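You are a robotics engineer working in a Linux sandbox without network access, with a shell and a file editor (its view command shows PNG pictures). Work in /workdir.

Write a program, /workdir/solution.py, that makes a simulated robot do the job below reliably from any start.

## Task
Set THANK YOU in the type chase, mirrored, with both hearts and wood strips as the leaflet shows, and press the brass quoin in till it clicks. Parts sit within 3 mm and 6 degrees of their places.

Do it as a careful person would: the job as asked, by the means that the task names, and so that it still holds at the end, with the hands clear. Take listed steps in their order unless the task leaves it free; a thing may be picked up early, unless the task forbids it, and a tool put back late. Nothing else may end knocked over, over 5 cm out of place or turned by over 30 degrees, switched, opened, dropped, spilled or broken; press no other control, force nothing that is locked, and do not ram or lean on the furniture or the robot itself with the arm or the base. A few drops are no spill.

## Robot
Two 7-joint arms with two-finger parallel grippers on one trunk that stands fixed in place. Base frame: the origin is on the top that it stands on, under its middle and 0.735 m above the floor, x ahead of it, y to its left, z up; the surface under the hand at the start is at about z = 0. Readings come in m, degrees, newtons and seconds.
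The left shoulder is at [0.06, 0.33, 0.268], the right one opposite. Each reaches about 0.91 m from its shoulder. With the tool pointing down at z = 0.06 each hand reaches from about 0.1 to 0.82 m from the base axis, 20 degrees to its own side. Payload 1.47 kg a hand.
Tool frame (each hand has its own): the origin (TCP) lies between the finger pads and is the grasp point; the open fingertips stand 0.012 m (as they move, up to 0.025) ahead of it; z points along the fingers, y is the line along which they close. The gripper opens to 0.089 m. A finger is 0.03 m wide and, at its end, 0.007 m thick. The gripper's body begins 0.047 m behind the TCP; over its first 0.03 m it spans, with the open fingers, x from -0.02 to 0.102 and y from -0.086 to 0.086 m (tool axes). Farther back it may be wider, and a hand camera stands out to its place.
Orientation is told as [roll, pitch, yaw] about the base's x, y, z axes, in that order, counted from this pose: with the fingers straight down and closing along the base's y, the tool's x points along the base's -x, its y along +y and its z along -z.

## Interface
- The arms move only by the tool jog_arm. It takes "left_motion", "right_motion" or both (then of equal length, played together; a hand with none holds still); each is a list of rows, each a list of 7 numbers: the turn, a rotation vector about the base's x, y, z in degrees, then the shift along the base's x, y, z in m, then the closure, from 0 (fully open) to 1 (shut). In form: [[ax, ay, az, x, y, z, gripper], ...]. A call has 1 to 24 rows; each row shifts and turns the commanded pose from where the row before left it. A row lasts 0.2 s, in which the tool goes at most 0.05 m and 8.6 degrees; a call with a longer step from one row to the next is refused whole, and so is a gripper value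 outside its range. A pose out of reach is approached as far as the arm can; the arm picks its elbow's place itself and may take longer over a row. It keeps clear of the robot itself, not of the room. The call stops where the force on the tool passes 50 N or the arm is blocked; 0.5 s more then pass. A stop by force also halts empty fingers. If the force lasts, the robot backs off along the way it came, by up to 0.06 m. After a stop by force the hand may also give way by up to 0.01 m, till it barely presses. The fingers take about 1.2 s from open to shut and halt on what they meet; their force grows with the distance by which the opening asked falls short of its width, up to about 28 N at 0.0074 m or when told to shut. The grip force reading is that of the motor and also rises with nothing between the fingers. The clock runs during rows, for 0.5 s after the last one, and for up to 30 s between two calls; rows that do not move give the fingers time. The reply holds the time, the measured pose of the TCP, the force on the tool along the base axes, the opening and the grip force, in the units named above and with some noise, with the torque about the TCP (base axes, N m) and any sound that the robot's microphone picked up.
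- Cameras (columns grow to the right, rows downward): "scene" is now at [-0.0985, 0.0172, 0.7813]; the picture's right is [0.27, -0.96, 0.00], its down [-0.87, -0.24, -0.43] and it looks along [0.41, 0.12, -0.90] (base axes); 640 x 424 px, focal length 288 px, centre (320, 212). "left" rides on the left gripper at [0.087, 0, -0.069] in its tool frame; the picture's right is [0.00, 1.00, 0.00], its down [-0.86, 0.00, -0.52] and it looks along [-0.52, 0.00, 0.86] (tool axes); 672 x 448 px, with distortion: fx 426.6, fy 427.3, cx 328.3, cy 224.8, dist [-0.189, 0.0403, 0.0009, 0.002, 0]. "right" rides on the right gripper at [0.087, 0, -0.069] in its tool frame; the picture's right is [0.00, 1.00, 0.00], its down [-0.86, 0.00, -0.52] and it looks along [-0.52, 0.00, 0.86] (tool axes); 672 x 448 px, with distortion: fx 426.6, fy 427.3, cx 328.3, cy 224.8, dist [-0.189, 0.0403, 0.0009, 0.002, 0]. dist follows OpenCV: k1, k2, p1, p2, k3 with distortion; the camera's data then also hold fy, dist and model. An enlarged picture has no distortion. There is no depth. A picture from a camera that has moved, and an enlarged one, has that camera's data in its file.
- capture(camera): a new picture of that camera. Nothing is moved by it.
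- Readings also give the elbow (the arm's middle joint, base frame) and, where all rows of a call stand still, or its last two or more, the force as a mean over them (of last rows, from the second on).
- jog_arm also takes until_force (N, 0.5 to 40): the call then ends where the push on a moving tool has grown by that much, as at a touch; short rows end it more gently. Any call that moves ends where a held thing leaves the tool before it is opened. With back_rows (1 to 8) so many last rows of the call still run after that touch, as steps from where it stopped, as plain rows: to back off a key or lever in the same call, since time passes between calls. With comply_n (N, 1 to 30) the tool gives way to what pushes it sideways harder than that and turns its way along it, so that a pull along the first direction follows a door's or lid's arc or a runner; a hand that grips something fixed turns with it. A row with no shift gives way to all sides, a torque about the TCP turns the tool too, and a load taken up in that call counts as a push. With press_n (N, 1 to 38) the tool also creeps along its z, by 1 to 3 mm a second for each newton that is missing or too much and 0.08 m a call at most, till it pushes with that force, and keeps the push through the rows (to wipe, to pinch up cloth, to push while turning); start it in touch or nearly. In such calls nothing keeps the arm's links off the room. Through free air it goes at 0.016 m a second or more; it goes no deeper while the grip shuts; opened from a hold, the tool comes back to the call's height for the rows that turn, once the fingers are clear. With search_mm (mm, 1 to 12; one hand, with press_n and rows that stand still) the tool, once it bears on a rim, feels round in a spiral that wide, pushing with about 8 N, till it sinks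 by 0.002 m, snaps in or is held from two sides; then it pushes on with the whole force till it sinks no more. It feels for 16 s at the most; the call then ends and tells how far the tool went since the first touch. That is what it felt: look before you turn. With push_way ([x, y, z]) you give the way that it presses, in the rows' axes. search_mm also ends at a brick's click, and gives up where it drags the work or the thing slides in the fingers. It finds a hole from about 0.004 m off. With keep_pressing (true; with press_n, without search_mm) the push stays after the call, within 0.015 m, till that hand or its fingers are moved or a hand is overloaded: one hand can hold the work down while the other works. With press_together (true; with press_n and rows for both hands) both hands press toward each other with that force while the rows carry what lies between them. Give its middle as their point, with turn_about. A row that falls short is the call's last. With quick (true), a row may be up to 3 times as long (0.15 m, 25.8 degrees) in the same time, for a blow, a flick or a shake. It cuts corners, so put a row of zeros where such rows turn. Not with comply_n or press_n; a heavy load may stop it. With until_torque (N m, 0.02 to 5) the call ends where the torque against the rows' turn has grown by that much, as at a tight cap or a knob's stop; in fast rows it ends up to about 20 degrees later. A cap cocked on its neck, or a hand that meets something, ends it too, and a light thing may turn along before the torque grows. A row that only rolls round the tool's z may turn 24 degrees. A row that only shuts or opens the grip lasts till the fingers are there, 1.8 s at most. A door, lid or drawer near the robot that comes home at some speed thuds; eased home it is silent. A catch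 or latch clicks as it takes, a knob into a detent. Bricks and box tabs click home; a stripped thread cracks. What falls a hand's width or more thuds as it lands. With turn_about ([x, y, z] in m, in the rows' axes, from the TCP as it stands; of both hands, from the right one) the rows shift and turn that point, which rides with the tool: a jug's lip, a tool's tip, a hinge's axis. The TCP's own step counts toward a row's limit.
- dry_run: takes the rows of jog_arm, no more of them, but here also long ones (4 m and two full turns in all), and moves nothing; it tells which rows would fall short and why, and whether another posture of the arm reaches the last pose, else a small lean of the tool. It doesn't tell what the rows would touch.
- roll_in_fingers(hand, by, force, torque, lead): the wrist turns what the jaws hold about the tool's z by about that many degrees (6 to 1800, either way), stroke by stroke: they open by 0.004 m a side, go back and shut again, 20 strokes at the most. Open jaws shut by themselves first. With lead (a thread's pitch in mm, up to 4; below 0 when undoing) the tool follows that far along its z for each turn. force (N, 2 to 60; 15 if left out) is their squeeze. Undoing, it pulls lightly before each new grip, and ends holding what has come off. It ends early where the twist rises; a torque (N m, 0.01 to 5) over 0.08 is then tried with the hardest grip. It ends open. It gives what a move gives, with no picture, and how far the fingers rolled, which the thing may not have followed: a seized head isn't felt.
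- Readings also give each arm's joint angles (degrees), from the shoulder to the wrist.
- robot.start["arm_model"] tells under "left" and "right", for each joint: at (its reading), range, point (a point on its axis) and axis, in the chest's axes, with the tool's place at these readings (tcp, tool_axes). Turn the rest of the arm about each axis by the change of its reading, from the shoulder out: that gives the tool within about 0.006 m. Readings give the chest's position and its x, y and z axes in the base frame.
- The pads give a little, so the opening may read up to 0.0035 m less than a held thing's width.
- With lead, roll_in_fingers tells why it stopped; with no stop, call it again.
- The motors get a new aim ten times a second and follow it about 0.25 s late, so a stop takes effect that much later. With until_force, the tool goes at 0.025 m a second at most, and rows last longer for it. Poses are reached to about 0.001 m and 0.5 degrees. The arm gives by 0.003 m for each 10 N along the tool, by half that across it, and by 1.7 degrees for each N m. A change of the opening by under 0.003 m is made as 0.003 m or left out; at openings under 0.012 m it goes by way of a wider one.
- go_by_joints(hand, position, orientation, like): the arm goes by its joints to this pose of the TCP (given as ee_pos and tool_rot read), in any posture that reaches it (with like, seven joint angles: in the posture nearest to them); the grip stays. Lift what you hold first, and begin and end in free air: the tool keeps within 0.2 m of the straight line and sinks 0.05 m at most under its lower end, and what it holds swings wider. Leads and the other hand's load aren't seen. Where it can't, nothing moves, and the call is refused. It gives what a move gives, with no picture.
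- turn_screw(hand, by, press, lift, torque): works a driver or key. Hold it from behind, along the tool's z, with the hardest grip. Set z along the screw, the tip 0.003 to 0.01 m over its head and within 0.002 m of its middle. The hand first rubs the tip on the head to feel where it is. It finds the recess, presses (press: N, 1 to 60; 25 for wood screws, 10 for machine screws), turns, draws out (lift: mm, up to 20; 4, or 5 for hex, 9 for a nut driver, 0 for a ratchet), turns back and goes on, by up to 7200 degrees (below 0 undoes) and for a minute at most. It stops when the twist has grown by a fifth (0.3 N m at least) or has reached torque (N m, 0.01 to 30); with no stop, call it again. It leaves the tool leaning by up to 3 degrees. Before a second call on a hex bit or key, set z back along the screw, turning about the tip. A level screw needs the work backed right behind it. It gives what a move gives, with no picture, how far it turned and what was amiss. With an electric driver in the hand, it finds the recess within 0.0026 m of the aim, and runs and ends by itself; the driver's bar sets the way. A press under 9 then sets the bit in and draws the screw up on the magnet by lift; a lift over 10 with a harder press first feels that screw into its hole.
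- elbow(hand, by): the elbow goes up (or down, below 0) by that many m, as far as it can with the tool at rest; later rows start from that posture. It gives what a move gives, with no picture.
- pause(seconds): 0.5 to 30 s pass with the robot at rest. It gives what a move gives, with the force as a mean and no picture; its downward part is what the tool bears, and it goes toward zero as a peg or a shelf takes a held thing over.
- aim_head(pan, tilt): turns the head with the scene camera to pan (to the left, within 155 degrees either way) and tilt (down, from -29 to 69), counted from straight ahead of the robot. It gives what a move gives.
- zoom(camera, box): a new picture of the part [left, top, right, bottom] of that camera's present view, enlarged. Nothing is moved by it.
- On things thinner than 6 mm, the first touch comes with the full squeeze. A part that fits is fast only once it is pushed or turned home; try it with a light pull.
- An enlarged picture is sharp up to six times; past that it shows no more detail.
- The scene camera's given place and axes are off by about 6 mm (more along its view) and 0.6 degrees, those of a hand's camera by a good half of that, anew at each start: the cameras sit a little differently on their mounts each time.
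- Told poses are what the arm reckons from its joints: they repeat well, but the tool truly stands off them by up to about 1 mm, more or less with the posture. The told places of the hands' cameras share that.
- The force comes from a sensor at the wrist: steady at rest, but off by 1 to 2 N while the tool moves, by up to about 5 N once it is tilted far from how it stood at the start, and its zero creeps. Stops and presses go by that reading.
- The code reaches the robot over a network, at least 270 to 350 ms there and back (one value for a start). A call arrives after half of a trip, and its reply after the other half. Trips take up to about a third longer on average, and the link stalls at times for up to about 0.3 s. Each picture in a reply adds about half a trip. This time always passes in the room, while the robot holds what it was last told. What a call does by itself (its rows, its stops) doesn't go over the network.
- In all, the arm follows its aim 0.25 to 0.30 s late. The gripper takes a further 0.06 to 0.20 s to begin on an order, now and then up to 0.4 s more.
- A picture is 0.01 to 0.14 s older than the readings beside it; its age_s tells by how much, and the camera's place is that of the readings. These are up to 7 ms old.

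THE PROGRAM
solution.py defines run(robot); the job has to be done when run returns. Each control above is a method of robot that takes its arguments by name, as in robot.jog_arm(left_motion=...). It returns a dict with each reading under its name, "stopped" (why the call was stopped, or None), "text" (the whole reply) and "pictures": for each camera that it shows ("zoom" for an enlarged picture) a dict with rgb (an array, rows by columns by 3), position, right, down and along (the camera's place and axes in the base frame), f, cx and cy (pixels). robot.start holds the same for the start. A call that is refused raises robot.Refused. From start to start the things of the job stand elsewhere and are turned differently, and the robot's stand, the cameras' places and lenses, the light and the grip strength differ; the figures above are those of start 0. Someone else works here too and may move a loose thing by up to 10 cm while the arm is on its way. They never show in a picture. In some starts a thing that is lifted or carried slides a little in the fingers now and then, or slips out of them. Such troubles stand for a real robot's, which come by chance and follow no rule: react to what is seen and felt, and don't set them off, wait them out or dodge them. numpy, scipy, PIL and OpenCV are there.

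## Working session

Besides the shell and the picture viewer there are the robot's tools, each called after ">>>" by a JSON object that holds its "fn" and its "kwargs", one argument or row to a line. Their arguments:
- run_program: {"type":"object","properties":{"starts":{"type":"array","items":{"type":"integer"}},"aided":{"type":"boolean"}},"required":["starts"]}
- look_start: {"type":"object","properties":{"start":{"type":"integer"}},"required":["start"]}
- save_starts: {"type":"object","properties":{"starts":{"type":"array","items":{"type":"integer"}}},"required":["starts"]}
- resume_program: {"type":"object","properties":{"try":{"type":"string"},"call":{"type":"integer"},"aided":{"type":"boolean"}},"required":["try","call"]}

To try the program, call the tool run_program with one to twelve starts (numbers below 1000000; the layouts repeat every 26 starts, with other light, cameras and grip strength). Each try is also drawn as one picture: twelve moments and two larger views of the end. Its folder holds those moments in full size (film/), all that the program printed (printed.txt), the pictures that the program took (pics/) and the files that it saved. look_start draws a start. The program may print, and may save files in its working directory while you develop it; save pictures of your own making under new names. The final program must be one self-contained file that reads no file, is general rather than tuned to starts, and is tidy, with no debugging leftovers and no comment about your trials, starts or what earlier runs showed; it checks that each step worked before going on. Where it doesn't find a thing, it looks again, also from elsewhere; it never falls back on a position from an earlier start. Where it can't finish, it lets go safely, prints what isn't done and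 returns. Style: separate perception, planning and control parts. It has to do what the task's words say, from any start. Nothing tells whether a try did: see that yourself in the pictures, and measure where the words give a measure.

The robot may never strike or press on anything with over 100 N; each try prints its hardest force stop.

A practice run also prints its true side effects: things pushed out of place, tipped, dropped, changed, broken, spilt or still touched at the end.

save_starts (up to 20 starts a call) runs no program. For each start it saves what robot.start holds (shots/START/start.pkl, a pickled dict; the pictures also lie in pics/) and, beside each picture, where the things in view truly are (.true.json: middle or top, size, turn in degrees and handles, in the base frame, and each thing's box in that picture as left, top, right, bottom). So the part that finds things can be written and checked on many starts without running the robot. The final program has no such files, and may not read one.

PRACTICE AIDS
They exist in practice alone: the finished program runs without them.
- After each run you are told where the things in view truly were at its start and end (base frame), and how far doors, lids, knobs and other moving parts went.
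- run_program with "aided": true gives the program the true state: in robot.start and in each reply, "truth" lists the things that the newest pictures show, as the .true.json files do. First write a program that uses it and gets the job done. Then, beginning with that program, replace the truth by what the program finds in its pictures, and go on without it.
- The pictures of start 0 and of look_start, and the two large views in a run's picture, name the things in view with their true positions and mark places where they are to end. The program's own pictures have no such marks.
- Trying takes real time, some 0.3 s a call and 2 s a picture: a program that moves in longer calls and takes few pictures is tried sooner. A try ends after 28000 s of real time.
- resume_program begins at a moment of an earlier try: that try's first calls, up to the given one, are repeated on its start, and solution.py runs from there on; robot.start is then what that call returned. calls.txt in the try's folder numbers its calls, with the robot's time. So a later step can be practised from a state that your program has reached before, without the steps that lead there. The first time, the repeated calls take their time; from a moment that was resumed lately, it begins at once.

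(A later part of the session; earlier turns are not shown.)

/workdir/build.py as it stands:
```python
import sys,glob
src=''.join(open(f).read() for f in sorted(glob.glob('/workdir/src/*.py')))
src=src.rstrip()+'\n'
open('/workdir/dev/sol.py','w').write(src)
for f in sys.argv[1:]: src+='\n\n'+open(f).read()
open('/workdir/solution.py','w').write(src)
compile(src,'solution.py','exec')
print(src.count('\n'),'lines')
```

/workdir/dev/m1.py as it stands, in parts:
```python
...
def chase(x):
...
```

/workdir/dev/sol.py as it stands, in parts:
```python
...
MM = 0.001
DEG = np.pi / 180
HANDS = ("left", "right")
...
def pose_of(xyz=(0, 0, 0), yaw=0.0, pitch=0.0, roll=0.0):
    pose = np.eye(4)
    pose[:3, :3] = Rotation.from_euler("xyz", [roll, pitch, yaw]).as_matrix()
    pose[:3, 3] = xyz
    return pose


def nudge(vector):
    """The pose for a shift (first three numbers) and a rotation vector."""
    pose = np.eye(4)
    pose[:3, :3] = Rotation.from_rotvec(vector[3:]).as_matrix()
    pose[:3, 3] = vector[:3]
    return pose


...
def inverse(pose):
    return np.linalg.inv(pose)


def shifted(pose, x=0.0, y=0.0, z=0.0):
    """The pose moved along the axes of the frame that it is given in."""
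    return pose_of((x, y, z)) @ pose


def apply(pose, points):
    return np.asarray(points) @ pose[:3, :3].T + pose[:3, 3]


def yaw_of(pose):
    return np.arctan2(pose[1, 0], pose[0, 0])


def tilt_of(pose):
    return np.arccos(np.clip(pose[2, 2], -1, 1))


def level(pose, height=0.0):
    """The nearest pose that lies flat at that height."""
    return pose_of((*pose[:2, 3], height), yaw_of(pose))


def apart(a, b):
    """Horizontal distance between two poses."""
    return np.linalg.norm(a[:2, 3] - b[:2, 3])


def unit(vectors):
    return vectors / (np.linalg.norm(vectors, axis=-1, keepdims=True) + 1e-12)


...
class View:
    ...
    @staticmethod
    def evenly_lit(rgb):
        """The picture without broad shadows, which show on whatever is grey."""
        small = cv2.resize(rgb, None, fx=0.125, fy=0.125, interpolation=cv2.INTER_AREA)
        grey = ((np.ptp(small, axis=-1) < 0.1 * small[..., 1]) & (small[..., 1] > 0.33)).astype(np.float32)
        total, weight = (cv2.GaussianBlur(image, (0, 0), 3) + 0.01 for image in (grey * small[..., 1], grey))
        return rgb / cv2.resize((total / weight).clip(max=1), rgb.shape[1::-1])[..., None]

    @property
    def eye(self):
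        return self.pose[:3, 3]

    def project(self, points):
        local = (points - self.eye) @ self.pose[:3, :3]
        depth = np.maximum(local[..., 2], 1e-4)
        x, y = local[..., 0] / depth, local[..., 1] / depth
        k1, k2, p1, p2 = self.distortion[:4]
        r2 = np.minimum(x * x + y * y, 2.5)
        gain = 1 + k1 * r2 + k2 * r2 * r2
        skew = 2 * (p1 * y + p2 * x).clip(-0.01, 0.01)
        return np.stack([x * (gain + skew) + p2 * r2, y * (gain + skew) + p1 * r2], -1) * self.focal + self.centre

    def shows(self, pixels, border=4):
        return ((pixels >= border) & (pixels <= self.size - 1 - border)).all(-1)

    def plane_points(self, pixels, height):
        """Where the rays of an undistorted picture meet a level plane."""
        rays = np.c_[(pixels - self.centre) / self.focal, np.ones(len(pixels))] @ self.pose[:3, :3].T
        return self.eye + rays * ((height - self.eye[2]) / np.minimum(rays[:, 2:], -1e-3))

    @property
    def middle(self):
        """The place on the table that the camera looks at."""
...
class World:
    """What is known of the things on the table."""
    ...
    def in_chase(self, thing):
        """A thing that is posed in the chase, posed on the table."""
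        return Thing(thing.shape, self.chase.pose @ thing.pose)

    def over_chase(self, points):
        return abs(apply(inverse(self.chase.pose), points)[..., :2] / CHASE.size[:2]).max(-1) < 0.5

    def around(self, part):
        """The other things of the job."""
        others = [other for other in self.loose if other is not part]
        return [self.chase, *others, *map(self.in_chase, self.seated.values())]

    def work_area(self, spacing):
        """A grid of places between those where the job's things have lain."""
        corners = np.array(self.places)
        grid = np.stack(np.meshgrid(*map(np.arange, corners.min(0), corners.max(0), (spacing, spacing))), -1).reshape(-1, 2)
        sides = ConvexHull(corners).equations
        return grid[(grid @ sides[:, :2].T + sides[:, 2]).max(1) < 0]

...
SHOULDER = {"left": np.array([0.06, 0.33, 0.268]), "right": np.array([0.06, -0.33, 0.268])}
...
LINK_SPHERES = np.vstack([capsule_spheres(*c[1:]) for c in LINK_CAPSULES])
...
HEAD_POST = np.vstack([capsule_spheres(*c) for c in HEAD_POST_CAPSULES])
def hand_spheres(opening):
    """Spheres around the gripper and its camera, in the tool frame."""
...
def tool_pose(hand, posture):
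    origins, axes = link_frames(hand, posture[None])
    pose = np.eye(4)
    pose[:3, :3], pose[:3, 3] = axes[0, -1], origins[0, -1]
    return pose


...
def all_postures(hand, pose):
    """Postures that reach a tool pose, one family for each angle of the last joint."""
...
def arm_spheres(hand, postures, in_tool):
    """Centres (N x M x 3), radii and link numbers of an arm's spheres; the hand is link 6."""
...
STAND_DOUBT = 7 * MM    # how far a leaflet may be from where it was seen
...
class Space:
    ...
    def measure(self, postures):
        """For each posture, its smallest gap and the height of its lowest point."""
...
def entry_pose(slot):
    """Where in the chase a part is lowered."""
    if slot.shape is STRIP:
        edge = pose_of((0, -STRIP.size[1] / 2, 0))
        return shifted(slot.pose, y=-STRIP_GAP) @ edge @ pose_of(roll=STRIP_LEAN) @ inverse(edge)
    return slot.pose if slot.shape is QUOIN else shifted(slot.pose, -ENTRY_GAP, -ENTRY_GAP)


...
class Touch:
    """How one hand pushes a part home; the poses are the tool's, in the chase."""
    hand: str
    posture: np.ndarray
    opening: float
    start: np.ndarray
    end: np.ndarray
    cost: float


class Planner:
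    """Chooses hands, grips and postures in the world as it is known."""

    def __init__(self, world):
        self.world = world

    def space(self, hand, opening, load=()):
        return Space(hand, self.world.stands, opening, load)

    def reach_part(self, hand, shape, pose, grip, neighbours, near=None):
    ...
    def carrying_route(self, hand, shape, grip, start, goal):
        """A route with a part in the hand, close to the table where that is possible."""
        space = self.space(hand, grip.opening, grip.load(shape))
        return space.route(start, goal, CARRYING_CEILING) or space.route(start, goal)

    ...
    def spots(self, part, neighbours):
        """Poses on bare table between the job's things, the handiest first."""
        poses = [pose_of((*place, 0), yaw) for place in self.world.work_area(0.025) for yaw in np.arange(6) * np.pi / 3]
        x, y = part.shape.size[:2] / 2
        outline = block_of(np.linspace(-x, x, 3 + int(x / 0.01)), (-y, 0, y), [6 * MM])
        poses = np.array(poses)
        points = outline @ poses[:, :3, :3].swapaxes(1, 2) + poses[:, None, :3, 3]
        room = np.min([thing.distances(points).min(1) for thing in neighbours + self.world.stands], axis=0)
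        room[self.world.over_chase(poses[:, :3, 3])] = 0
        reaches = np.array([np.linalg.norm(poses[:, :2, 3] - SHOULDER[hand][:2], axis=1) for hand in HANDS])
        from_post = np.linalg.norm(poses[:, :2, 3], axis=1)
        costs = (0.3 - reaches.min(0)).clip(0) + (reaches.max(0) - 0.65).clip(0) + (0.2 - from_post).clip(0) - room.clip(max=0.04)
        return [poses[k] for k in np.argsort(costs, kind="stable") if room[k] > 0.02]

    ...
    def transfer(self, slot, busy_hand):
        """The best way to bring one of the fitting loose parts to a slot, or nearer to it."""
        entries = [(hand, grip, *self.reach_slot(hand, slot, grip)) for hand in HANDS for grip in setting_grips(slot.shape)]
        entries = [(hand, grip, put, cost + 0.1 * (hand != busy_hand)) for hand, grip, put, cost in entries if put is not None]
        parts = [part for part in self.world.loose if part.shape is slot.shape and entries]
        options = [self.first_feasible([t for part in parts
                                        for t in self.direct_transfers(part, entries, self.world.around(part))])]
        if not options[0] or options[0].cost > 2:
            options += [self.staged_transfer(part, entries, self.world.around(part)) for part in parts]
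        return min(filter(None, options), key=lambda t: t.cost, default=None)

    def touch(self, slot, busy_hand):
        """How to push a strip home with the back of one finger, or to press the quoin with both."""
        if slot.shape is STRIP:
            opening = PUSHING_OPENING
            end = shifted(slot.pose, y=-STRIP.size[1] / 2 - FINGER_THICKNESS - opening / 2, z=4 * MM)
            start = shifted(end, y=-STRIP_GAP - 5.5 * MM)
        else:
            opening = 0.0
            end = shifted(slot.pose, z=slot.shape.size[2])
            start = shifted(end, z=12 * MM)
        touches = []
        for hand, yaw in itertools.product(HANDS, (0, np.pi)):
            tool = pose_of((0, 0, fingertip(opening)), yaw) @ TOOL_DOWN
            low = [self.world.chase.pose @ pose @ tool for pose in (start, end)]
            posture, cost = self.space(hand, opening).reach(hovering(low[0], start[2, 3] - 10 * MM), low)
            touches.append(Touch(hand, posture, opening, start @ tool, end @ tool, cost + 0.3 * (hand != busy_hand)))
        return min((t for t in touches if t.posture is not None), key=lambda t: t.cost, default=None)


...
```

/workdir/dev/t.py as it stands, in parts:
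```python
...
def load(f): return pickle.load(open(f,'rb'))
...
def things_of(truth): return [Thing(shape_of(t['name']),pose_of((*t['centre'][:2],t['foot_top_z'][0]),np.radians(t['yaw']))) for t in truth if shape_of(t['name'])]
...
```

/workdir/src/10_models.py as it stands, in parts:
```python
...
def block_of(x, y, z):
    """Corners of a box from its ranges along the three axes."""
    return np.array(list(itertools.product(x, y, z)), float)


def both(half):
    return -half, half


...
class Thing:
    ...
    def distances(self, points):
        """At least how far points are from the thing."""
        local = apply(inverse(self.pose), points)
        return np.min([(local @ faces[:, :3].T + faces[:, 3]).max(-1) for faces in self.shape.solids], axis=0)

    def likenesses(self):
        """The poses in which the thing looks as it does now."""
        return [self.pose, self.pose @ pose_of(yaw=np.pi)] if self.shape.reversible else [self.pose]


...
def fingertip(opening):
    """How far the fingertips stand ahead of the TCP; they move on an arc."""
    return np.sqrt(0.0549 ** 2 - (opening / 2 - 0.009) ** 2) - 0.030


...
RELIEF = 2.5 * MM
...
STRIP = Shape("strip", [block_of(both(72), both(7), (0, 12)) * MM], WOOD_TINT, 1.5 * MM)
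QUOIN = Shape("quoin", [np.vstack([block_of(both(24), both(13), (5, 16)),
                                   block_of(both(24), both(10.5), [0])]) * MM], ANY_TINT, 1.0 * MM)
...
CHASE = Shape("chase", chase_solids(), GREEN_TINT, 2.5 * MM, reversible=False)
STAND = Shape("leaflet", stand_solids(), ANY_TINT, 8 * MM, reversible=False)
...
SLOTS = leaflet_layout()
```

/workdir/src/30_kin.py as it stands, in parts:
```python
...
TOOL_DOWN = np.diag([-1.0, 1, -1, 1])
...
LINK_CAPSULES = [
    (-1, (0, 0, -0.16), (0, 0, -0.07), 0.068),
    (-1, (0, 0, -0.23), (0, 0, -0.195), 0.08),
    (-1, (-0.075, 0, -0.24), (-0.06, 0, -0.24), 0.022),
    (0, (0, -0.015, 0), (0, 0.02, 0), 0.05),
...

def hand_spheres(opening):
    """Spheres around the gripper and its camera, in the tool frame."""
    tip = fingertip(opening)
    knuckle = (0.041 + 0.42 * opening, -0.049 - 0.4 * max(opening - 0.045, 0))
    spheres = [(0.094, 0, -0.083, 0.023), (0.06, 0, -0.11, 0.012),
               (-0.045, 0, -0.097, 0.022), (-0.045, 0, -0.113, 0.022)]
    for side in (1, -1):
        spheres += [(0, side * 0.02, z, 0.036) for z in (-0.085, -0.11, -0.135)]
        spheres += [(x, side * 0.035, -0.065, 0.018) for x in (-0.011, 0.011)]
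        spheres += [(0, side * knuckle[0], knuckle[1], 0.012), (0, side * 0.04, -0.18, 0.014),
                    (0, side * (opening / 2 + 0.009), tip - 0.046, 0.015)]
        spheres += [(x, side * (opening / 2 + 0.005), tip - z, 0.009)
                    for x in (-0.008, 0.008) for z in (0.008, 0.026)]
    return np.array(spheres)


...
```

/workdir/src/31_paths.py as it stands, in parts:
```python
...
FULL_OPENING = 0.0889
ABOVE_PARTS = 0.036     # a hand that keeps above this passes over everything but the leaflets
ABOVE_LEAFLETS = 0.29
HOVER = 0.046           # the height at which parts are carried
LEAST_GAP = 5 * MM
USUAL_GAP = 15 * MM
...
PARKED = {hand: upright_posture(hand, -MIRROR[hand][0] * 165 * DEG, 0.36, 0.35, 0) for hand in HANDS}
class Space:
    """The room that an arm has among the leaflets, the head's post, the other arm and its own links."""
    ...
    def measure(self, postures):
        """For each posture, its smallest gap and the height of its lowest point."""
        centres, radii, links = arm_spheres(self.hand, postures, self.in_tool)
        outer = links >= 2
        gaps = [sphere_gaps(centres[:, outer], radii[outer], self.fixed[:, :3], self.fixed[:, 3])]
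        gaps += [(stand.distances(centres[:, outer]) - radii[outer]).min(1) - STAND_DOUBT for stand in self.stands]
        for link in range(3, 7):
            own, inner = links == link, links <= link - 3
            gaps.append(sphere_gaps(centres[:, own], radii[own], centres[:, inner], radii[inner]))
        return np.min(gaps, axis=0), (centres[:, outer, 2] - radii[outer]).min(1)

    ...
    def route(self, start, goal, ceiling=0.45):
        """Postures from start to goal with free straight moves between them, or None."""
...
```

```bash
cd /workdir/dev && cat > k1.py <<'EOF'
from t import *
D=[d for d in load('/workdir/runs/024_start2/data.pkl') if 'joint' not in d[-1] and d[6]<0.139 and not (d[4]in(-45,60) and d[6]>0.121 and d[5]>0)]
E=[(d[1],d[7],0.04,(d[0][0]+d[1][0],round(d[2]/DEG),*d[3:6],round(d[6]*1e3))) for d in D]
for nm,az,dy,z,r,qq,why in load('/workdir/runs/019_start2/data.pkl'):
    if nm=='left': E.append((nm,tool_pose('right',qq),0.05,('old',round(az/DEG),dy,z,round(r*1e3))))
S=[]
for nm,T,op,tag in E:
    h=hand_spheres(op); c=apply(T,h[:,:3])-[*SHOULDER[nm][:2],0]; S.append((c,h[:,3]))
def gaps(p,kind):
    out=[]
    for c,r in S:
        x,y,z=(c*1e3).T
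        if kind=='cone': g=np.hypot(x-p[0],y)-np.interp(z,[0,40,80,120,160],p[1:6])
        if kind=='box': g=np.minimum(np.linalg.norm(np.c_[(abs(x-p[0])-p[1]).clip(0),(abs(y)-p[2]).clip(0),(z-p[3]).clip(0)],axis=1)-p[4],np.hypot(x,y)-p[5])
        if kind=='sph': g=np.minimum(np.linalg.norm(np.c_[x-p[0],y,z-p[1]],axis=1)-p[2],np.hypot(x-p[3],y)-p[4])
        g=g-r*1e3; out.append((g.min(),g.argmin(),z[g.argmin()]))
    return np.array(out)
for kind,p in (('cone',[5,75,75,70,60,60.]),('box',[0,50,50,60,15,60.]),('sph',[5,50,80,0,60.])):
    f=least_squares(lambda p:gaps(p,kind)[:,0],p,loss='soft_l1',f_scale=2); g=gaps(f.x,kind)
    print(kind,f.x,np.std(g[:,0]),np.percentile(g[:,0],[0,10,50,90,100]))
    if kind=='cone':
        h=hand_spheres(0.04)
        for k in np.unique(g[:,1]).astype(int): m=g[:,1]==k; print('  ',k,(h[k]*1e3).round(),m.sum(),g[m,0].mean().round(1),g[m,0].std().round(1),g[m,2].mean().round())
EOF
python3 k1.py
```

```text
cone [14.84 47.75 70.95 71.34 51.52 50.31] 3.6690208686118155 [-5.77 -2.42 -0.3   4.   22.2 ]
   0 [ 94.   0. -83.  23.] 38 0.6 3.8 145.0
   2 [-45.   0. -97.  22.] 9 -1.9 2.7 145.0
   7 [-11.  35. -65.  18.] 1 22.2 0.0 101.0
   9 [  0.  58. -49.  12.] 4 -1.1 1.4 81.0
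   12 [-8. 25. 16.  9.] 7 1.4 1.4 23.0
   13 [-8. 25. -2.  9.] 10 0.1 1.6 39.0
   14 [ 8. 25. 16.  9.] 14 -0.5 1.5 23.0
   15 [ 8. 25. -2.  9.] 6 0.7 1.9 38.0
   19 [-11. -35. -65.  18.] 1 7.5 0.0 101.0
   21 [  0. -58. -49.  12.] 14 1.0 3.5 93.0
   24 [ -8. -25.  16.   9.] 7 0.6 0.8 23.0
   25 [ -8. -25.  -2.   9.] 15 1.6 4.4 46.0
   26 [  8. -25.  16.   9.] 8 -0.7 1.0 23.0
   27 [  8. -25.  -2.   9.] 2 1.7 2.9 39.0
box [-217.06  292.77   63.92  169.24  -11.35   57.1 ] 6.2634362496445934 [-11.65  -9.8   -0.16   8.43  13.9 ]
sph [15.06 62.66 72.05 12.57 52.04] 3.38469267994689 [-5.36 -2.72 -0.16  4.29 18.12]
```

```bash
cd /workdir && python3 - <<'EOF'
p='src/30_kin.py'; s=open(p).read()
s=s.replace('''    (-1, (0, 0, -0.16), (0, 0, -0.07), 0.068),
    (-1, (0, 0, -0.23), (0, 0, -0.195), 0.08),
''','''    (-1, (0.01, 0, -0.16), (0.01, 0, -0.07), 0.052),
    (-1, (-0.015, 0, -0.205), (0.015, 0, -0.205), 0.07),
    (-1, (0, 0, -0.29), (0, 0, -0.29), 0.068),
''')
s=s.replace('''def hand_spheres(opening):
    """Spheres around the gripper and its camera, in the tool frame."""
    tip = fingertip(opening)
    knuckle = (0.041 + 0.42 * opening, -0.049 - 0.4 * max(opening - 0.045, 0))
''','''def palm_spheres(opening):
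    """Spheres around the gripper's body and its camera, in the tool frame."""
    knuckle = (0.041 + 0.42 * opening, -0.049 - 0.4 * max(opening - 0.045, 0))
''')
s=s.replace('''                    (0, side * (opening / 2 + 0.009), tip - 0.046, 0.015)]
        spheres += [(x, side * (opening / 2 + 0.005), tip - z, 0.009)
                    for x in (-0.008, 0.008) for z in (0.008, 0.026)]
    return np.array(spheres)
''','''                    (0, side * (opening / 2 + 0.009), fingertip(opening) - 0.046, 0.015)]
    return np.array(spheres)


def hand_spheres(opening):
    fingers = block_of(both(0.008), both(opening / 2 + 0.005), fingertip(opening) - np.array([0.008, 0.026]))
    return np.vstack([palm_spheres(opening), np.c_[fingers, np.full(len(fingers), 0.009)]])
''')
open(p,'w').write(s)

p='src/10_models.py'; s=open(p).read()
s=s.replace('''    def likenesses(self):''','''    @property
    def corners(self):
        return apply(self.pose, self.shape.corners)

    @property
    def centre(self):
        return apply(self.pose, [0, 0, self.shape.size[2] / 2])

    @property
    def bottom(self):
        return self.corners[:, 2].min()

    @property
    def top(self):
        return self.corners[:, 2].max() + (RELIEF if self.shape.glyph else 0)

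    def likenesses(self):''')
open(p,'w').write(s)

p='src/31_paths.py'; s=open(p).read()
s=s.replace('''ABOVE_PARTS = 0.036     # a hand that keeps above this passes over everything but the leaflets
ABOVE_LEAFLETS = 0.29
HOVER = 0.046           # the height at which parts are carried
''','''ABOVE_PARTS = 0.036     # a hand that keeps above this passes over the type in the chase
ABOVE_LEAFLETS = 0.29
''')
s=s.replace('''        for link in range(3, 7):
''','''        heights = centres[..., 2] - radii
        gaps.append(heights[:, outer & (links < 6)].min(1) - self.floor)
        for link in range(3, 7):
''')
s=s.replace("return np.min(gaps, axis=0), (centres[:, outer, 2] - radii[outer]).min(1)","return np.min(gaps, axis=0), heights[:, outer].min(1)")
open(p,'w').write(s)
EOF
cat > src/32_grips.py <<'EOF'
# =============================================================================
# Planning: grips
# =============================================================================

FINGER_HALF_WIDTH = 16 * MM
FINGER_THICKNESS = 7 * MM
FINGER_PLAY = 4 * MM            # between an open finger and the part
MOST_LEAN = 50 * DEG
MOST_CAMERA_LEAN = 30 * DEG     # toward the side where the camera stands out
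SIDE_RESTS = [pose_of(**{axis: angle}) for axis in ("pitch", "roll") for angle in both(np.pi / 2)]


def lean_of(tool):
    return tilt_of(tool @ TOOL_DOWN)


def excess_lean(tool):
    return max(lean_of(tool) - (MOST_CAMERA_LEAN if tool[2, 0] < -0.3 else MOST_LEAN), 0)


def finger_ends(opening):
    """Points on the ends of both fingers, in the tool frame."""
    across = np.linspace(-FINGER_HALF_WIDTH, FINGER_HALF_WIDTH, 9)
    points = np.vstack([block_of(across, (0, FINGER_THICKNESS), (0, -8 * MM, -16 * MM, -26 * MM)),
                        block_of(across[2:-2], [2 * FINGER_THICKNESS], (-10 * MM, -18 * MM))])
    points += [0, opening / 2, fingertip(opening)]
    return np.vstack([points, points * [1, -1, 1]])


def hand_gap(tool, opening, things):
    """The smallest gap between a hand and the things or the table, also on its way down."""
    palm, fingers = palm_spheres(opening), finger_ends(opening)
    points = apply(tool, np.vstack([palm[:, :3], fingers]))
    radii = np.r_[palm[:, 3] + 4 * MM, np.zeros(len(fingers))]
    near = [thing for thing in things if apart(thing.pose, tool) < 0.25]
    points = points + way_up(tool) * np.array([0, 8 * MM, 16 * MM])[:, None, None]
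    return (np.min([points[..., 2] + MM] + [thing.distances(points) for thing in near], axis=0) - radii).min()


def way_up(tool):
    """The steepest direction in which open fingers pass along a part's faces."""
    return unit([0, 0, 1] - tool[2, 1] * tool[:3, 1])


@dataclass(eq=False)
class Grip:
    tool: np.ndarray    # the tool's pose in the part
    width: float
    cost: float = 0.0

    @classmethod
    def at(cls, shape, tips, cost=0.0):
        """The grip with the fingertips' middle at a pose in the part, whose z points back along the fingers."""
        width = abs(tips[:3, 1]) @ shape.size
        return cls(tips @ pose_of((0, 0, fingertip(width))) @ TOOL_DOWN, width, cost)

    @property
    def opening(self):
        return self.width + 2 * FINGER_PLAY

    def load(self, shape):
        """Points on the held part, as spheres in the tool frame."""
        x, y, z = shape.size
        points = block_of(np.linspace(-x / 2, x / 2, 2 + int(x / 0.025)), both(y / 2), (0, z))
        return np.c_[apply(inverse(self.tool), points), np.zeros(len(points))]

    def pad_area(self, shape):
        """How much of a pad bears on the part."""
        pad = block_of(np.arange(-14, 15, 2) * MM, [0], fingertip(self.width) - np.arange(1, 25, 2) * MM)
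        return (Thing(shape, np.eye(4)).distances(apply(self.tool, pad)) < 0).sum() * (2 * MM) ** 2

    def landing(self, shape, rest):
        """How to let a part go over the origin so that it comes to rest; the hand may have to leave it tilted."""
        tool = rest @ self.tool
        part = Thing(shape, nudge(np.r_[0, 0, 0, unit(np.cross(tool[:3, 2], [0, 0, -1])) * excess_lean(tool)]) @ rest)
        fingers = apply(part.pose @ self.tool, finger_ends(self.opening))
        return shifted(part.pose, *-part.centre[:2], -min(part.bottom, fingers[:, 2].min() - 2 * MM))


def setting_grips(shape):
    """Shallow grips that leave the fingers above the chase's walls and clear of the block set before."""
    if shape.glyph:
        tips = (shape.size[0] / 2 - FINGER_HALF_WIDTH - 2 * MM, 0, shape.size[2] - 7 * MM)
    else:
        tips = (0, 0, shape.size[2] - 5.5 * MM)
    return [Grip.at(shape, pose_of(tips, yaw)) for yaw in (0, np.pi)]


def moving_grips(part):
    """Grips from all sides on a part as it lies, the plainest first; they serve to bring it to a better place."""
    shape, grips = part.shape, []
    closings = [pose_of(yaw=quarter * np.pi / 2) for quarter in range(4)] + SIDE_RESTS[2:]
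    for closing, pitch, side, shallow in itertools.product(closings, np.arange(24) * 15 * DEG, (0, 1, -1), (0, 1)):
        across = shape.size * (abs(closing[:3, 1]) < 0.5)
        offset = side * 0.2 * across * (np.arange(3) == across.argmax())
        tips = shifted(closing @ pose_of(pitch=pitch), *offset + [0, 0, shape.size[2] / 2])
        tool = part.pose @ tips @ TOOL_DOWN
        if across.sum() < shape.size.sum() - 0.05 or excess_lean(tool) > 2 * DEG:
            continue
        deepest = apply(part.pose @ Grip.at(shape, tips).tool, finger_ends(shape.size.sum() - across.sum()))[:, 2].min()
        surface = (shape.size / 2 / (abs(tips[:3, 2]) + 1e-9)).min()
        back = max(surface - 10 * MM, (part.bottom + 4 * MM - deepest) / -tool[2, 2]) + shallow * 3 * MM
        grip = Grip.at(shape, tips @ pose_of((0, 0, back)), lean_of(tool) + 0.4 * abs(side) + 0.3 * shallow)
        if grip.pad_area(shape) > 45 * MM ** 2:
            grips.append(grip)
    return sorted(grips, key=lambda grip: grip.cost)


def best_rest(part, grip):
    """The pose in which a grip can leave a part: upright, or on a side if it lies face down. None if there is none."""
    rests, most_tilt = (SIDE_RESTS, 20 * DEG) if tilt_of(part.pose) > 120 * DEG else ([np.eye(4)], 41 * DEG)
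    rest = min(rests, key=lambda rest: excess_lean(rest @ grip.tool))
    return rest if excess_lean(rest @ grip.tool) < most_tilt else None


EOF
cat > src/33_plan.py <<'EOF'
# =============================================================================
# Planning: transfers
# =============================================================================

ENTRY_GAP = 2.5 * MM            # a block is lowered this far from its neighbours, then slid up to them
STRIP_GAP = 10.5 * MM           # room for a finger between a strip and the line before it
STRIP_LEAN = 15 * DEG
PUSHING_OPENING = 38 * MM
CARRYING_CEILING = 0.09


def entry_pose(slot):
    """Where in the chase a part is lowered."""
    if slot.shape is STRIP:
        edge = pose_of((0, -STRIP.size[1] / 2, 0))
        return shifted(slot.pose, y=-STRIP_GAP) @ edge @ pose_of(roll=STRIP_LEAN) @ inverse(edge)
    return slot.pose if slot.shape is QUOIN else shifted(slot.pose, -ENTRY_GAP, -ENTRY_GAP)


@dataclass(eq=False)
class Goal:
    """Where one hand lets go of a part."""
    hand: str
    grip: Grip
    posture: np.ndarray     # over the place
    pose: np.ndarray        # the part's, on the table; None for its slot
    cost: float


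@dataclass(eq=False)
class Transfer:
    """How a part is taken, and where it is brought."""
    part: Thing
    turned: bool            # whether it is taken as if it lay the other way round
    posture: np.ndarray     # over the part
    goal: Goal
    cost: float


@dataclass(eq=False)
class Touch:
    """How one hand pushes a part home; the poses are the tool's, in the chase."""
    hand: str
    posture: np.ndarray
    opening: float
    start: np.ndarray
    end: np.ndarray
    cost: float


class Planner:
    """Chooses hands, grips and postures in the world as it is known."""

    def __init__(self, world):
        self.world = world
        self.letdowns = []      # hands and tool poses that did not work

    @property
    def floor(self):
        return max([ABOVE_PARTS] + [part.top + 5 * MM for part in self.world.loose])

    def hovering(self, pose, bottom):
        """A pose raised so that whatever reaches down to that height passes over everything."""
        return shifted(pose, z=self.floor + 10 * MM - bottom)

    def space(self, hand, opening, load=()):
        return Space(hand, self.world.stands, opening, load, floor=self.floor)

    def distrust(self, hand, tool):
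        return 3 * sum(hand == other and apart(tool, pose) < 0.012 and abs(tool - pose).max() < 0.15
                       for other, pose in self.letdowns)

    def reach(self, hand, part, grip, near=None):
        """The posture over a part for a grip, and its cost."""
        tool = part.pose @ grip.tool
        space = self.space(hand, grip.opening, grip.load(part.shape))
        posture, cost = space.reach(self.hovering(tool, part.bottom), [tool], near)
        return posture, cost + self.distrust(hand, tool)

    def reach_among(self, neighbours, hand, part, grip, near=None):
        tool = part.pose @ grip.tool
        gap = hand_gap(tool, grip.opening, neighbours) if excess_lean(tool) < 2 * DEG else 0
        if gap < MM:
            return None, np.inf
        posture, cost = self.reach(hand, part, grip, near)
        return posture, cost + 100 * max(5 * MM - gap, 0)

    def carrying_route(self, shape, goal, start):
        """A route with a part in the hand, close to the table where that is possible."""
        space = self.space(goal.hand, goal.grip.opening, goal.grip.load(shape))
        return space.route(start, goal.posture, CARRYING_CEILING) or space.route(start, goal.posture)

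    def first_feasible(self, transfers):
        transfers = sorted((t for t in transfers if t.cost < np.inf), key=lambda t: t.cost)[:4]
        return next((t for t in transfers if self.carrying_route(t.part.shape, t.goal, t.posture)), None)

    def slot_goals(self, slot, busy_hand):
        entering = self.world.in_chase(Thing(slot.shape, entry_pose(slot)))
        for hand, grip in itertools.product(HANDS, setting_grips(slot.shape)):
            posture, cost = self.reach(hand, entering, grip)
            if posture is not None:
                yield Goal(hand, grip, posture, None, cost + 0.1 * (hand != busy_hand))

    def direct_transfers(self, part, goals, neighbours):
        for goal, (turned, pose) in itertools.product(goals, enumerate(part.likenesses())):
            posture, cost = self.reach_among(neighbours, goal.hand, Thing(part.shape, pose), goal.grip, goal.posture)
            yield Transfer(part, bool(turned), posture, goal, cost + goal.cost)

    def spots(self, shape, neighbours):
        """Poses on bare table between the job's things, the handiest first."""
        poses = np.array([pose_of((*place, 0), yaw) for place in self.world.work_area(0.025)
                          for yaw in np.arange(6) * np.pi / 3])
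        x, y = shape.size[:2] / 2
        outline = block_of(np.linspace(-x, x, 3 + int(x / 0.01)), (-y, 0, y), [6 * MM])
        points = outline @ poses[:, :3, :3].swapaxes(1, 2) + poses[:, None, :3, 3]
        room = np.min([thing.distances(points).min(1) for thing in neighbours + self.world.stands], axis=0)
        room[self.world.over_chase(poses[:, :3, 3])] = 0
        reaches = np.array([np.linalg.norm(poses[:, :2, 3] - SHOULDER[hand][:2], axis=1) for hand in HANDS])
        from_post = np.linalg.norm(poses[:, :2, 3], axis=1)
        costs = ((0.3 - reaches.min(0)).clip(0) + (reaches.max(0) - 0.65).clip(0) + (0.2 - from_post).clip(0)
                 - room.clip(max=0.04))
        return [poses[k] for k in np.argsort(costs, kind="stable") if room[k] > 0.02][:300:5]

    def table_goal(self, neighbours, hand, shape, grip, rest, spot, near):
        pose = spot @ grip.landing(shape, rest)
        posture, cost = self.reach_among(neighbours, hand, Thing(shape, pose), grip, near)
        return Goal(hand, grip, posture, pose, cost + excess_lean(rest @ grip.tool))

    def best_picks(self, part, neighbours):
        """The few best ways to take a part for putting it elsewhere: cost, hand, grip, rest and posture."""
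        picks = []
        for grip, hand in itertools.product(moving_grips(part), HANDS):
            if len(picks) == 4 and grip.cost > picks[-1][0]:
                break
            rest = best_rest(part, grip)
            posture, cost = (None, 0) if rest is None else self.reach_among(neighbours, hand, part, grip)
            if posture is not None:
                picks.append((cost + grip.cost + 2 * excess_lean(rest @ grip.tool), hand, grip, rest, posture))
                picks = sorted(picks, key=lambda pick: pick[0])[:4]
        return picks

    def staged_transfer(self, part, goals):
        """A transfer to a spot from which the part can go on to its slot."""
        neighbours, transfers = self.world.around(part), []
        picks = self.best_picks(part, neighbours)
        for spot in self.spots(part.shape, neighbours) if picks else ():
            onward = min(t.cost for t in self.direct_transfers(Thing(part.shape, spot), goals, neighbours))
            for cost, hand, grip, rest, posture in picks if onward < np.inf else ():
                goal = self.table_goal(neighbours, hand, part.shape, grip, rest, spot, posture)
                if goal.posture is not None:
                    transfers.append(Transfer(part, False, posture, goal, 1 + cost + goal.cost + onward))
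            if len(transfers) > 12:
                break
        return self.first_feasible(transfers)

    def transfer(self, slot, busy_hand):
        """The best way to bring one of the fitting loose parts to a slot, or nearer to it."""
        goals = list(self.slot_goals(slot, busy_hand))
        parts = [part for part in self.world.loose if part.shape is slot.shape and goals]
        options = [self.first_feasible(t for part in parts
                                       for t in self.direct_transfers(part, goals, self.world.around(part)))]
        if not options[0] or options[0].cost > 2:
            options += [self.staged_transfer(part, goals) for part in parts]
        return min(filter(None, options), key=lambda t: t.cost, default=None)

    def touch(self, slot, busy_hand):
        """How to push a strip home with the back of one finger, or to press the quoin with both."""
        if slot.shape is STRIP:
            opening = PUSHING_OPENING
            end = shifted(slot.pose, y=-STRIP.size[1] / 2 - FINGER_THICKNESS - opening / 2, z=4 * MM)
            start = shifted(end, y=-STRIP_GAP - 5.5 * MM)
        else:
            opening = 0.0
            end = shifted(slot.pose, z=slot.shape.size[2])
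            start = shifted(end, z=12 * MM)
        touches = []
        for hand, yaw in itertools.product(HANDS, (0, np.pi)):
            tool = pose_of((0, 0, fingertip(opening)), yaw) @ TOOL_DOWN
            low = [self.world.chase.pose @ pose @ tool for pose in (start, end)]
            posture, cost = self.space(hand, opening).reach(self.hovering(low[0], start[2, 3] - 10 * MM), low)
            cost += self.distrust(hand, low[0]) + 0.3 * (hand != busy_hand)
            touches.append(Touch(hand, posture, opening, start @ tool, end @ tool, cost))
        return min((t for t in touches if t.posture is not None), key=lambda t: t.cost, default=None)


EOF
python3 build.py; cd dev; cat > p1.py <<'EOF'
from t import *
def world_of(s):
    TT=json.load(open(f'truth{s}.json')); TR=things_of(TT); w=World()
    w.chase=[t for t in TR if t.shape is CHASE][0]; w.loose=[t for t in TR if t.shape not in(CHASE,STAND)]
    lf=things_of([t for t in TT if t['name']=='type leaflet'])
    w.stands=lf+[Thing(STAND,l.pose@pose_of((-.372,.21,0) if s==20 else (-.326,.166,0),-np.pi/2)) for l in lf]
    w.places=[t.pose[:2,3] for t in w.loose+[w.chase]]
    return w
def play(s,w):
    P=Planner(w); busy='left'; q=dict(PARKED); out=[]; t0=time.time()
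    def go(h,p,op):
        nonlocal busy
        if h!=busy and q[busy] is not PARKED[busy]:
            if not P.space(busy,0.05).route(q[busy],PARKED[busy]): out.append('NOPARK')
            q[busy]=PARKED[busy]
        r=P.space(h,op).route(q[h],p); busy=h
        if not r: out.append('NOROUTE')
        q[h]=p
    for slot in SLOTS:
        if not any(p.shape is slot.shape for p in w.loose): out.append(slot.shape.name+'?'); continue
        for k in range(4):
            t=P.transfer(slot,busy)
            if not t: out.append(slot.shape.name+':FAIL'); w.loose.remove([p for p in w.loose if p.shape is slot.shape][0]); break
            g=t.goal
            go(g.hand,t.posture,g.grip.opening); q[g.hand]=g.posture
            odd=max(abs(t.posture[4]),abs(g.posture[4]))/DEG; pit=lean_of(g.grip.tool)/DEG
            if g.pose is not None or t.cost>2: out.append(f"{slot.shape.name}:{g.hand[0]}{'>' if g.pose is not None else ''}{t.cost:.1f}"+(f'w{odd:.0f}' if odd>40 else '')+(f'p{pit:.0f}' if pit>1 else ''))
            if g.pose is None: w.loose.remove(t.part); break
            t.part.pose=level(g.pose)
        else: out.append('LOOP')
        w.seated[slot]=slot
        if not slot.shape.glyph:
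            u=P.touch(slot,busy)
            if not u: out.append('NOTOUCH')
            else:
                go(u.hand,u.posture,u.opening)
                if u.cost>1: out.append(f'touch{u.cost:.1f}')
    print(s,f'{time.time()-t0:.0f}s',*out,flush=True)
if __name__=='__main__':
  for s in map(int,sys.argv[1:]): play(s,world_of(s))
EOF
export OMP_NUM_THREADS=1; (python3 p1.py $(seq 0 2 25) > /tmp/a.txt &  python3 p1.py $(seq 1 2 25) > /tmp/b.txt; wait); sort -n /tmp/a.txt /tmp/b.txt
```

```text
1748 lines
0 21s T:r>3.0p15 A:l>2.6p15 U:l>4.0p30 strip:l>3.1 quoin:l>4.7p15
1 39s T:r3.3 N:r>3.4p30 K:l>5.5p15 heart:r>3.9p30 heart:FAIL strip:r>2.5
2 16s T:l>4.2p30 strip:l2.6 Y:l>2.7 strip:r3.4
3 14s H:FAIL heart:r>3.8p30 strip:r>3.0
4 49s T:r>2.9p15 H:l>2.4 A:r>3.7p15 N:l>4.3p15 K:r>4.2 strip:l3.4 O:r>2.7 strip:FAIL
5 22s T:r>5.2p30 A:r>2.5p15 Y:r2.3 U:l>3.4p15 strip:r2.3
6 21s T:r>1.7 Y:r>3.6p15 heart:r>3.3p15 strip:r>4.5p15
7 24s T? H:r>1.9 A:r>3.2 K:FAIL Y:FAIL quoin:l>3.0
8 52s H:r2.1 N:r>4.7p30 strip:r>4.4p15 heart:l>3.1p15 U:l>3.8 heart:l>3.8 strip:r>5.3p45
9 4s heart:r>3.3p30 strip:r>2.9
10 48s T:r>4.0p30 N:l>2.9p30 K:r>3.4p15 strip:l2.1 O:FAIL heart:l2.1 strip:r>4.2p15 quoin:r>3.3p15
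11 5s T? U:l>2.7 heart:r2.0 strip? quoin:l>4.7 quoin:r3.2
12 29s A:l>3.8p15 Y:r>3.8p30 O:l2.3 heart:r>4.2p30
13 30s T:r>3.8p15 A:l>3.3p15 K? Y:FAIL heart:l>4.9p15 strip:l3.5
14 18s H:r>2.5 N:r>3.7p30 K:r>3.4p15 heart:r>3.7p30
15 17s K:l>3.1p15 Y:l>3.7p30 U:l>3.0p15 heart:l>3.2p30
16 16s T:l>3.9p15 N? K:r>2.9p15 heart? strip:r>3.4
17 15s T:l>2.3p15 heart:r>3.6p15 strip:FAIL
18 10s T:l3.6w44 K:FAIL strip:r2.6
19 17s T:l>3.7p15 Y:FAIL U:FAIL strip:l2.8 quoin?
20 10s H:r>3.7p15 strip:l>3.7
21 10s T:FAIL H:r2.0 K? NOTOUCH
22 27s T:l>3.3p30 H:r>2.9 A:l2.0 Y:r>2.8 heart:l>4.1p15 strip:r>3.1p15
23 18s A:r>7.2p30 N:r>5.9p30 strip:r2.3
24 10s N:r>3.4p15 strip:l2.4 heart:r2.8w44 O:r>2.0 heart:r>1.8 strip:FAIL NOTOUCH quoin:FAIL
25 22s T:r>2.3 N:r>3.2p30 strip:l2.3 heart:l>2.8 O:r>2.7 U:r>2.1 strip:FAIL NOTOUCH quoin:FAIL
```

```bash
cd /workdir/dev && cat > p2.py <<'EOF'
from p1 import *
def explain(sp,T):
    Q=all_postures(sp.hand,T)
    if not len(Q): return -99,'noIK',None
    g=sp.measure(Q)[0]; q=Q[g.argmax()]
    c,r,l=arm_spheres(sp.hand,q[None],sp.in_tool); c=c[0]; out=[]
    for i in np.flatnonzero(l>=2):
        nm=f'L{l[i]}' if l[i]<6 else 'hand'+str((sp.in_tool[i-len(LINK_SPHERES),:3]*1e3).round().astype(int).tolist())
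        d=np.linalg.norm(sp.fixed[:,:3]-c[i],axis=1)-sp.fixed[:,3]-r[i]; out.append((d.min(),nm,'post' if d.argmin()<len(HEAD_POST) else 'other'))
        for k,s in enumerate(sp.stands): out.append((s.distances(c[i])-r[i]-STAND_DOUBT,nm,f'stand{k}'))
        if l[i]<6: out.append((c[i,2]-r[i]-sp.floor,nm,'floor'))
        m=l<=l[i]-3
        if l[i]>2: d=np.linalg.norm(c[m]-c[i],axis=1)-r[m]-r[i]; out.append((d.min(),nm,f'own{l[m][d.argmin()]}'))
    b=min(out); return round(b[0]*1e3),b[1]+'-'+b[2],np.degrees(q).round().astype(int).tolist()
def pickinfo(s,name,n=3):
    w=world_of(s); P=Planner(w)
    p=min([p for p in w.loose if p.shape.name==name],key=lambda p:min(np.linalg.norm(p.pose[:2,3]-SHOULDER[h][:2]) for h in HANDS)); R=[]
    for g in moving_grips(p):
        T=p.pose@g.tool; hg=hand_gap(T,g.opening,w.around(p))
        for h in HANDS:
            sp=P.space(h,g.opening,g.load(p.shape)); e=min(explain(sp,T),explain(sp,P.hovering(T,0)),key=lambda e:e[0])
            R.append((e[0],h[0],round(lean_of(T)/DEG),round(g.width*1e3),round(hg*1e3),e[1]))
    print(s,name,(p.pose[:2,3]*1e3).round(),len(R),*sorted(R)[::-1][:n])
def slotinfo(s,k):
    w=world_of(s); P=Planner(w); slot=SLOTS[k]; R=[]
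    for h in HANDS:
        for g in setting_grips(slot.shape):
            T=w.chase.pose@entry_pose(slot)@g.tool; sp=P.space(h,g.opening,g.load(slot.shape)); R.append((h[0],*min(explain(sp,T),explain(sp,P.hovering(T,.008)),key=lambda e:e[0])[:2]))
    print(s,slot.shape.name,'chase',(w.chase.pose[:2,3]*1e3).round(),round(yaw_of(w.chase.pose)/DEG),R)
if __name__=='__main__':
    for s,n in ((1,'heart'),(3,'H'),(7,'Y'),(10,'O'),(13,'Y'),(18,'K'),(19,'U'),(19,'Y'),(21,'T')): pickinfo(s,n)
    for s,k in ((7,4),(4,11),(17,11),(19,7),(21,0),(21,11),(24,11),(24,12),(25,11),(25,12)): slotinfo(s,k)
EOF
python3 p2.py
```

```text
1 heart [ 119. -255.] 272 (-8, 'r', 45, 26, 7, 'hand[22, -13, 43]-own-1') (-8, 'r', 45, 26, 7, 'hand[16, -13, 37]-own-1') (-8, 'r', 45, 26, 5, 'hand[28, -13, 46]-own-1')
3 H [ 163. -308.] 276 (-3, 'r', 45, 29, 8, 'hand[22, 14, 43]-own-1') (-3, 'r', 45, 29, 8, 'hand[16, 14, 37]-own-1') (-3, 'r', 45, 29, 5, 'hand[28, 14, 46]-own-1')
7 Y [170. 325.] 276 (-1, 'r', 45, 42, 8, 'hand[18, -21, 38]-other') (-1, 'r', 45, 42, 6, 'hand[18, -21, 35]-other') (-1, 'r', 30, 42, 9, 'hand[24, -21, 31]-other')
10 O [  17. -240.] 276 (-1, 'r', 45, 33, 8, 'hand[22, -17, 43]-own-1') (-1, 'r', 45, 33, 8, 'hand[16, -16, 37]-own-1') (-1, 'r', 45, 33, 5, 'hand[28, -17, 46]-own-1')
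13 Y [173. 337.] 276 (4, 'r', 45, 31, 8, 'hand[22, -16, 43]-other') (4, 'r', 45, 31, 8, 'hand[16, -16, 37]-other') (4, 'r', 45, 31, 5, 'hand[28, -16, 46]-other')
18 K [152. 376.] 276 (-2, 'r', 45, 28, 7, 'hand[22, -14, 43]-other') (-2, 'r', 45, 28, 5, 'hand[28, -14, 46]-other') (-2, 'r', 30, 28, 8, 'hand[30, -14, 36]-other')
19 U [172. 325.] 276 (2, 'r', 15, 29, 11, 'hand[-31, -14, 26]-other') (2, 'r', 15, 29, 11, 'hand[-23, -14, 24]-other') (2, 'r', 15, 29, 8, 'hand[-31, -14, 23]-other')
19 Y [439. 390.] 276 (-1, 'r', 30, 42, 9, 'hand[0, -20, -110]-stand0') (-1, 'r', 30, 42, 9, 'hand[-3, -21, 42]-stand1') (-1, 'l', 45, 31, 8, 'hand[8, -16, 57]-stand1')
21 T [441. 411.] 272 (1, 'r', 45, 42, 8, 'hand[-2, 21, 47]-stand1') (1, 'r', 45, 42, 6, 'hand[2, 21, 47]-stand1') (1, 'r', 45, 42, 6, 'hand[-2, 21, 44]-stand1')
7 K chase [305. 211.] -87 [('l', 31, 'hand[-8, 30, -3]-stand0'), ('l', 31, 'hand[8, -30, -3]-stand0'), ('r', 31, 'hand[-8, 30, -3]-stand0'), ('r', 31, 'hand[8, -30, -3]-stand0')]
4 strip chase [240.  50.] -90 [('l', 48, 'hand[0, -20, -85]-post'), ('l', 48, 'hand[0, 20, -85]-post'), ('r', 48, 'hand[0, -20, -85]-post'), ('r', 48, 'hand[0, 20, -85]-post')]
17 strip chase [314. 142.] -93 [('l', 106, 'hand[94, 0, -83]-own-1'), ('l', 125, 'L5-floor'), ('r', 106, 'hand[94, 0, -83]-other'), ('r', 117, 'L5-other')]
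19 Y chase [311. 171.] -82 [('l', 67, 'hand[0, 34, -23]-stand0'), ('l', 67, 'hand[0, -34, -23]-stand0'), ('r', 67, 'hand[0, 34, -23]-stand0'), ('r', 67, 'hand[0, -34, -23]-stand0')]
21 T chase [304. 208.] 90 [('l', 61, 'hand[0, 62, -51]-own-1'), ('l', 61, 'hand[0, -62, -51]-own-1'), ('r', 61, 'hand[0, 62, -51]-other'), ('r', 61, 'hand[0, -62, -51]-other')]
21 strip chase [304. 208.] 90 [('l', 17, 'hand[0, -50, -49]-stand0'), ('l', 17, 'hand[0, 50, -49]-stand0'), ('r', 17, 'hand[0, -50, -49]-stand0'), ('r', 17, 'hand[0, 50, -49]-stand0')]
24 strip chase [ 251. -278.] -65 [('l', -11, 'hand[0, -40, -180]-other'), ('l', -11, 'hand[0, 40, -180]-other'), ('r', -11, 'hand[0, -40, -180]-own-1'), ('r', -11, 'hand[0, 40, -180]-own-1')]
24 quoin chase [ 251. -278.] -65 [('l', -1, 'hand[0, -55, -49]-other'), ('l', -1, 'hand[0, 55, -49]-other'), ('r', -1, 'hand[0, -55, -49]-own-1'), ('r', -1, 'hand[0, 55, -49]-own-1')]
25 strip chase [ 257. -281.] -84 [('l', -7, 'hand[0, -40, -180]-other'), ('l', -7, 'hand[0, 40, -180]-other'), ('r', -7, 'hand[0, -40, -180]-own-1'), ('r', -7, 'hand[0, 40, -180]-own-1')]
25 quoin chase [ 257. -281.] -84 [('l', 4, 'hand[0, -55, -49]-other'), ('l', 4, 'hand[0, 55, -49]-other'), ('r', 4, 'hand[0, -55, -49]-own-1'), ('r', 4, 'hand[0, 55, -49]-own-1')]
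```

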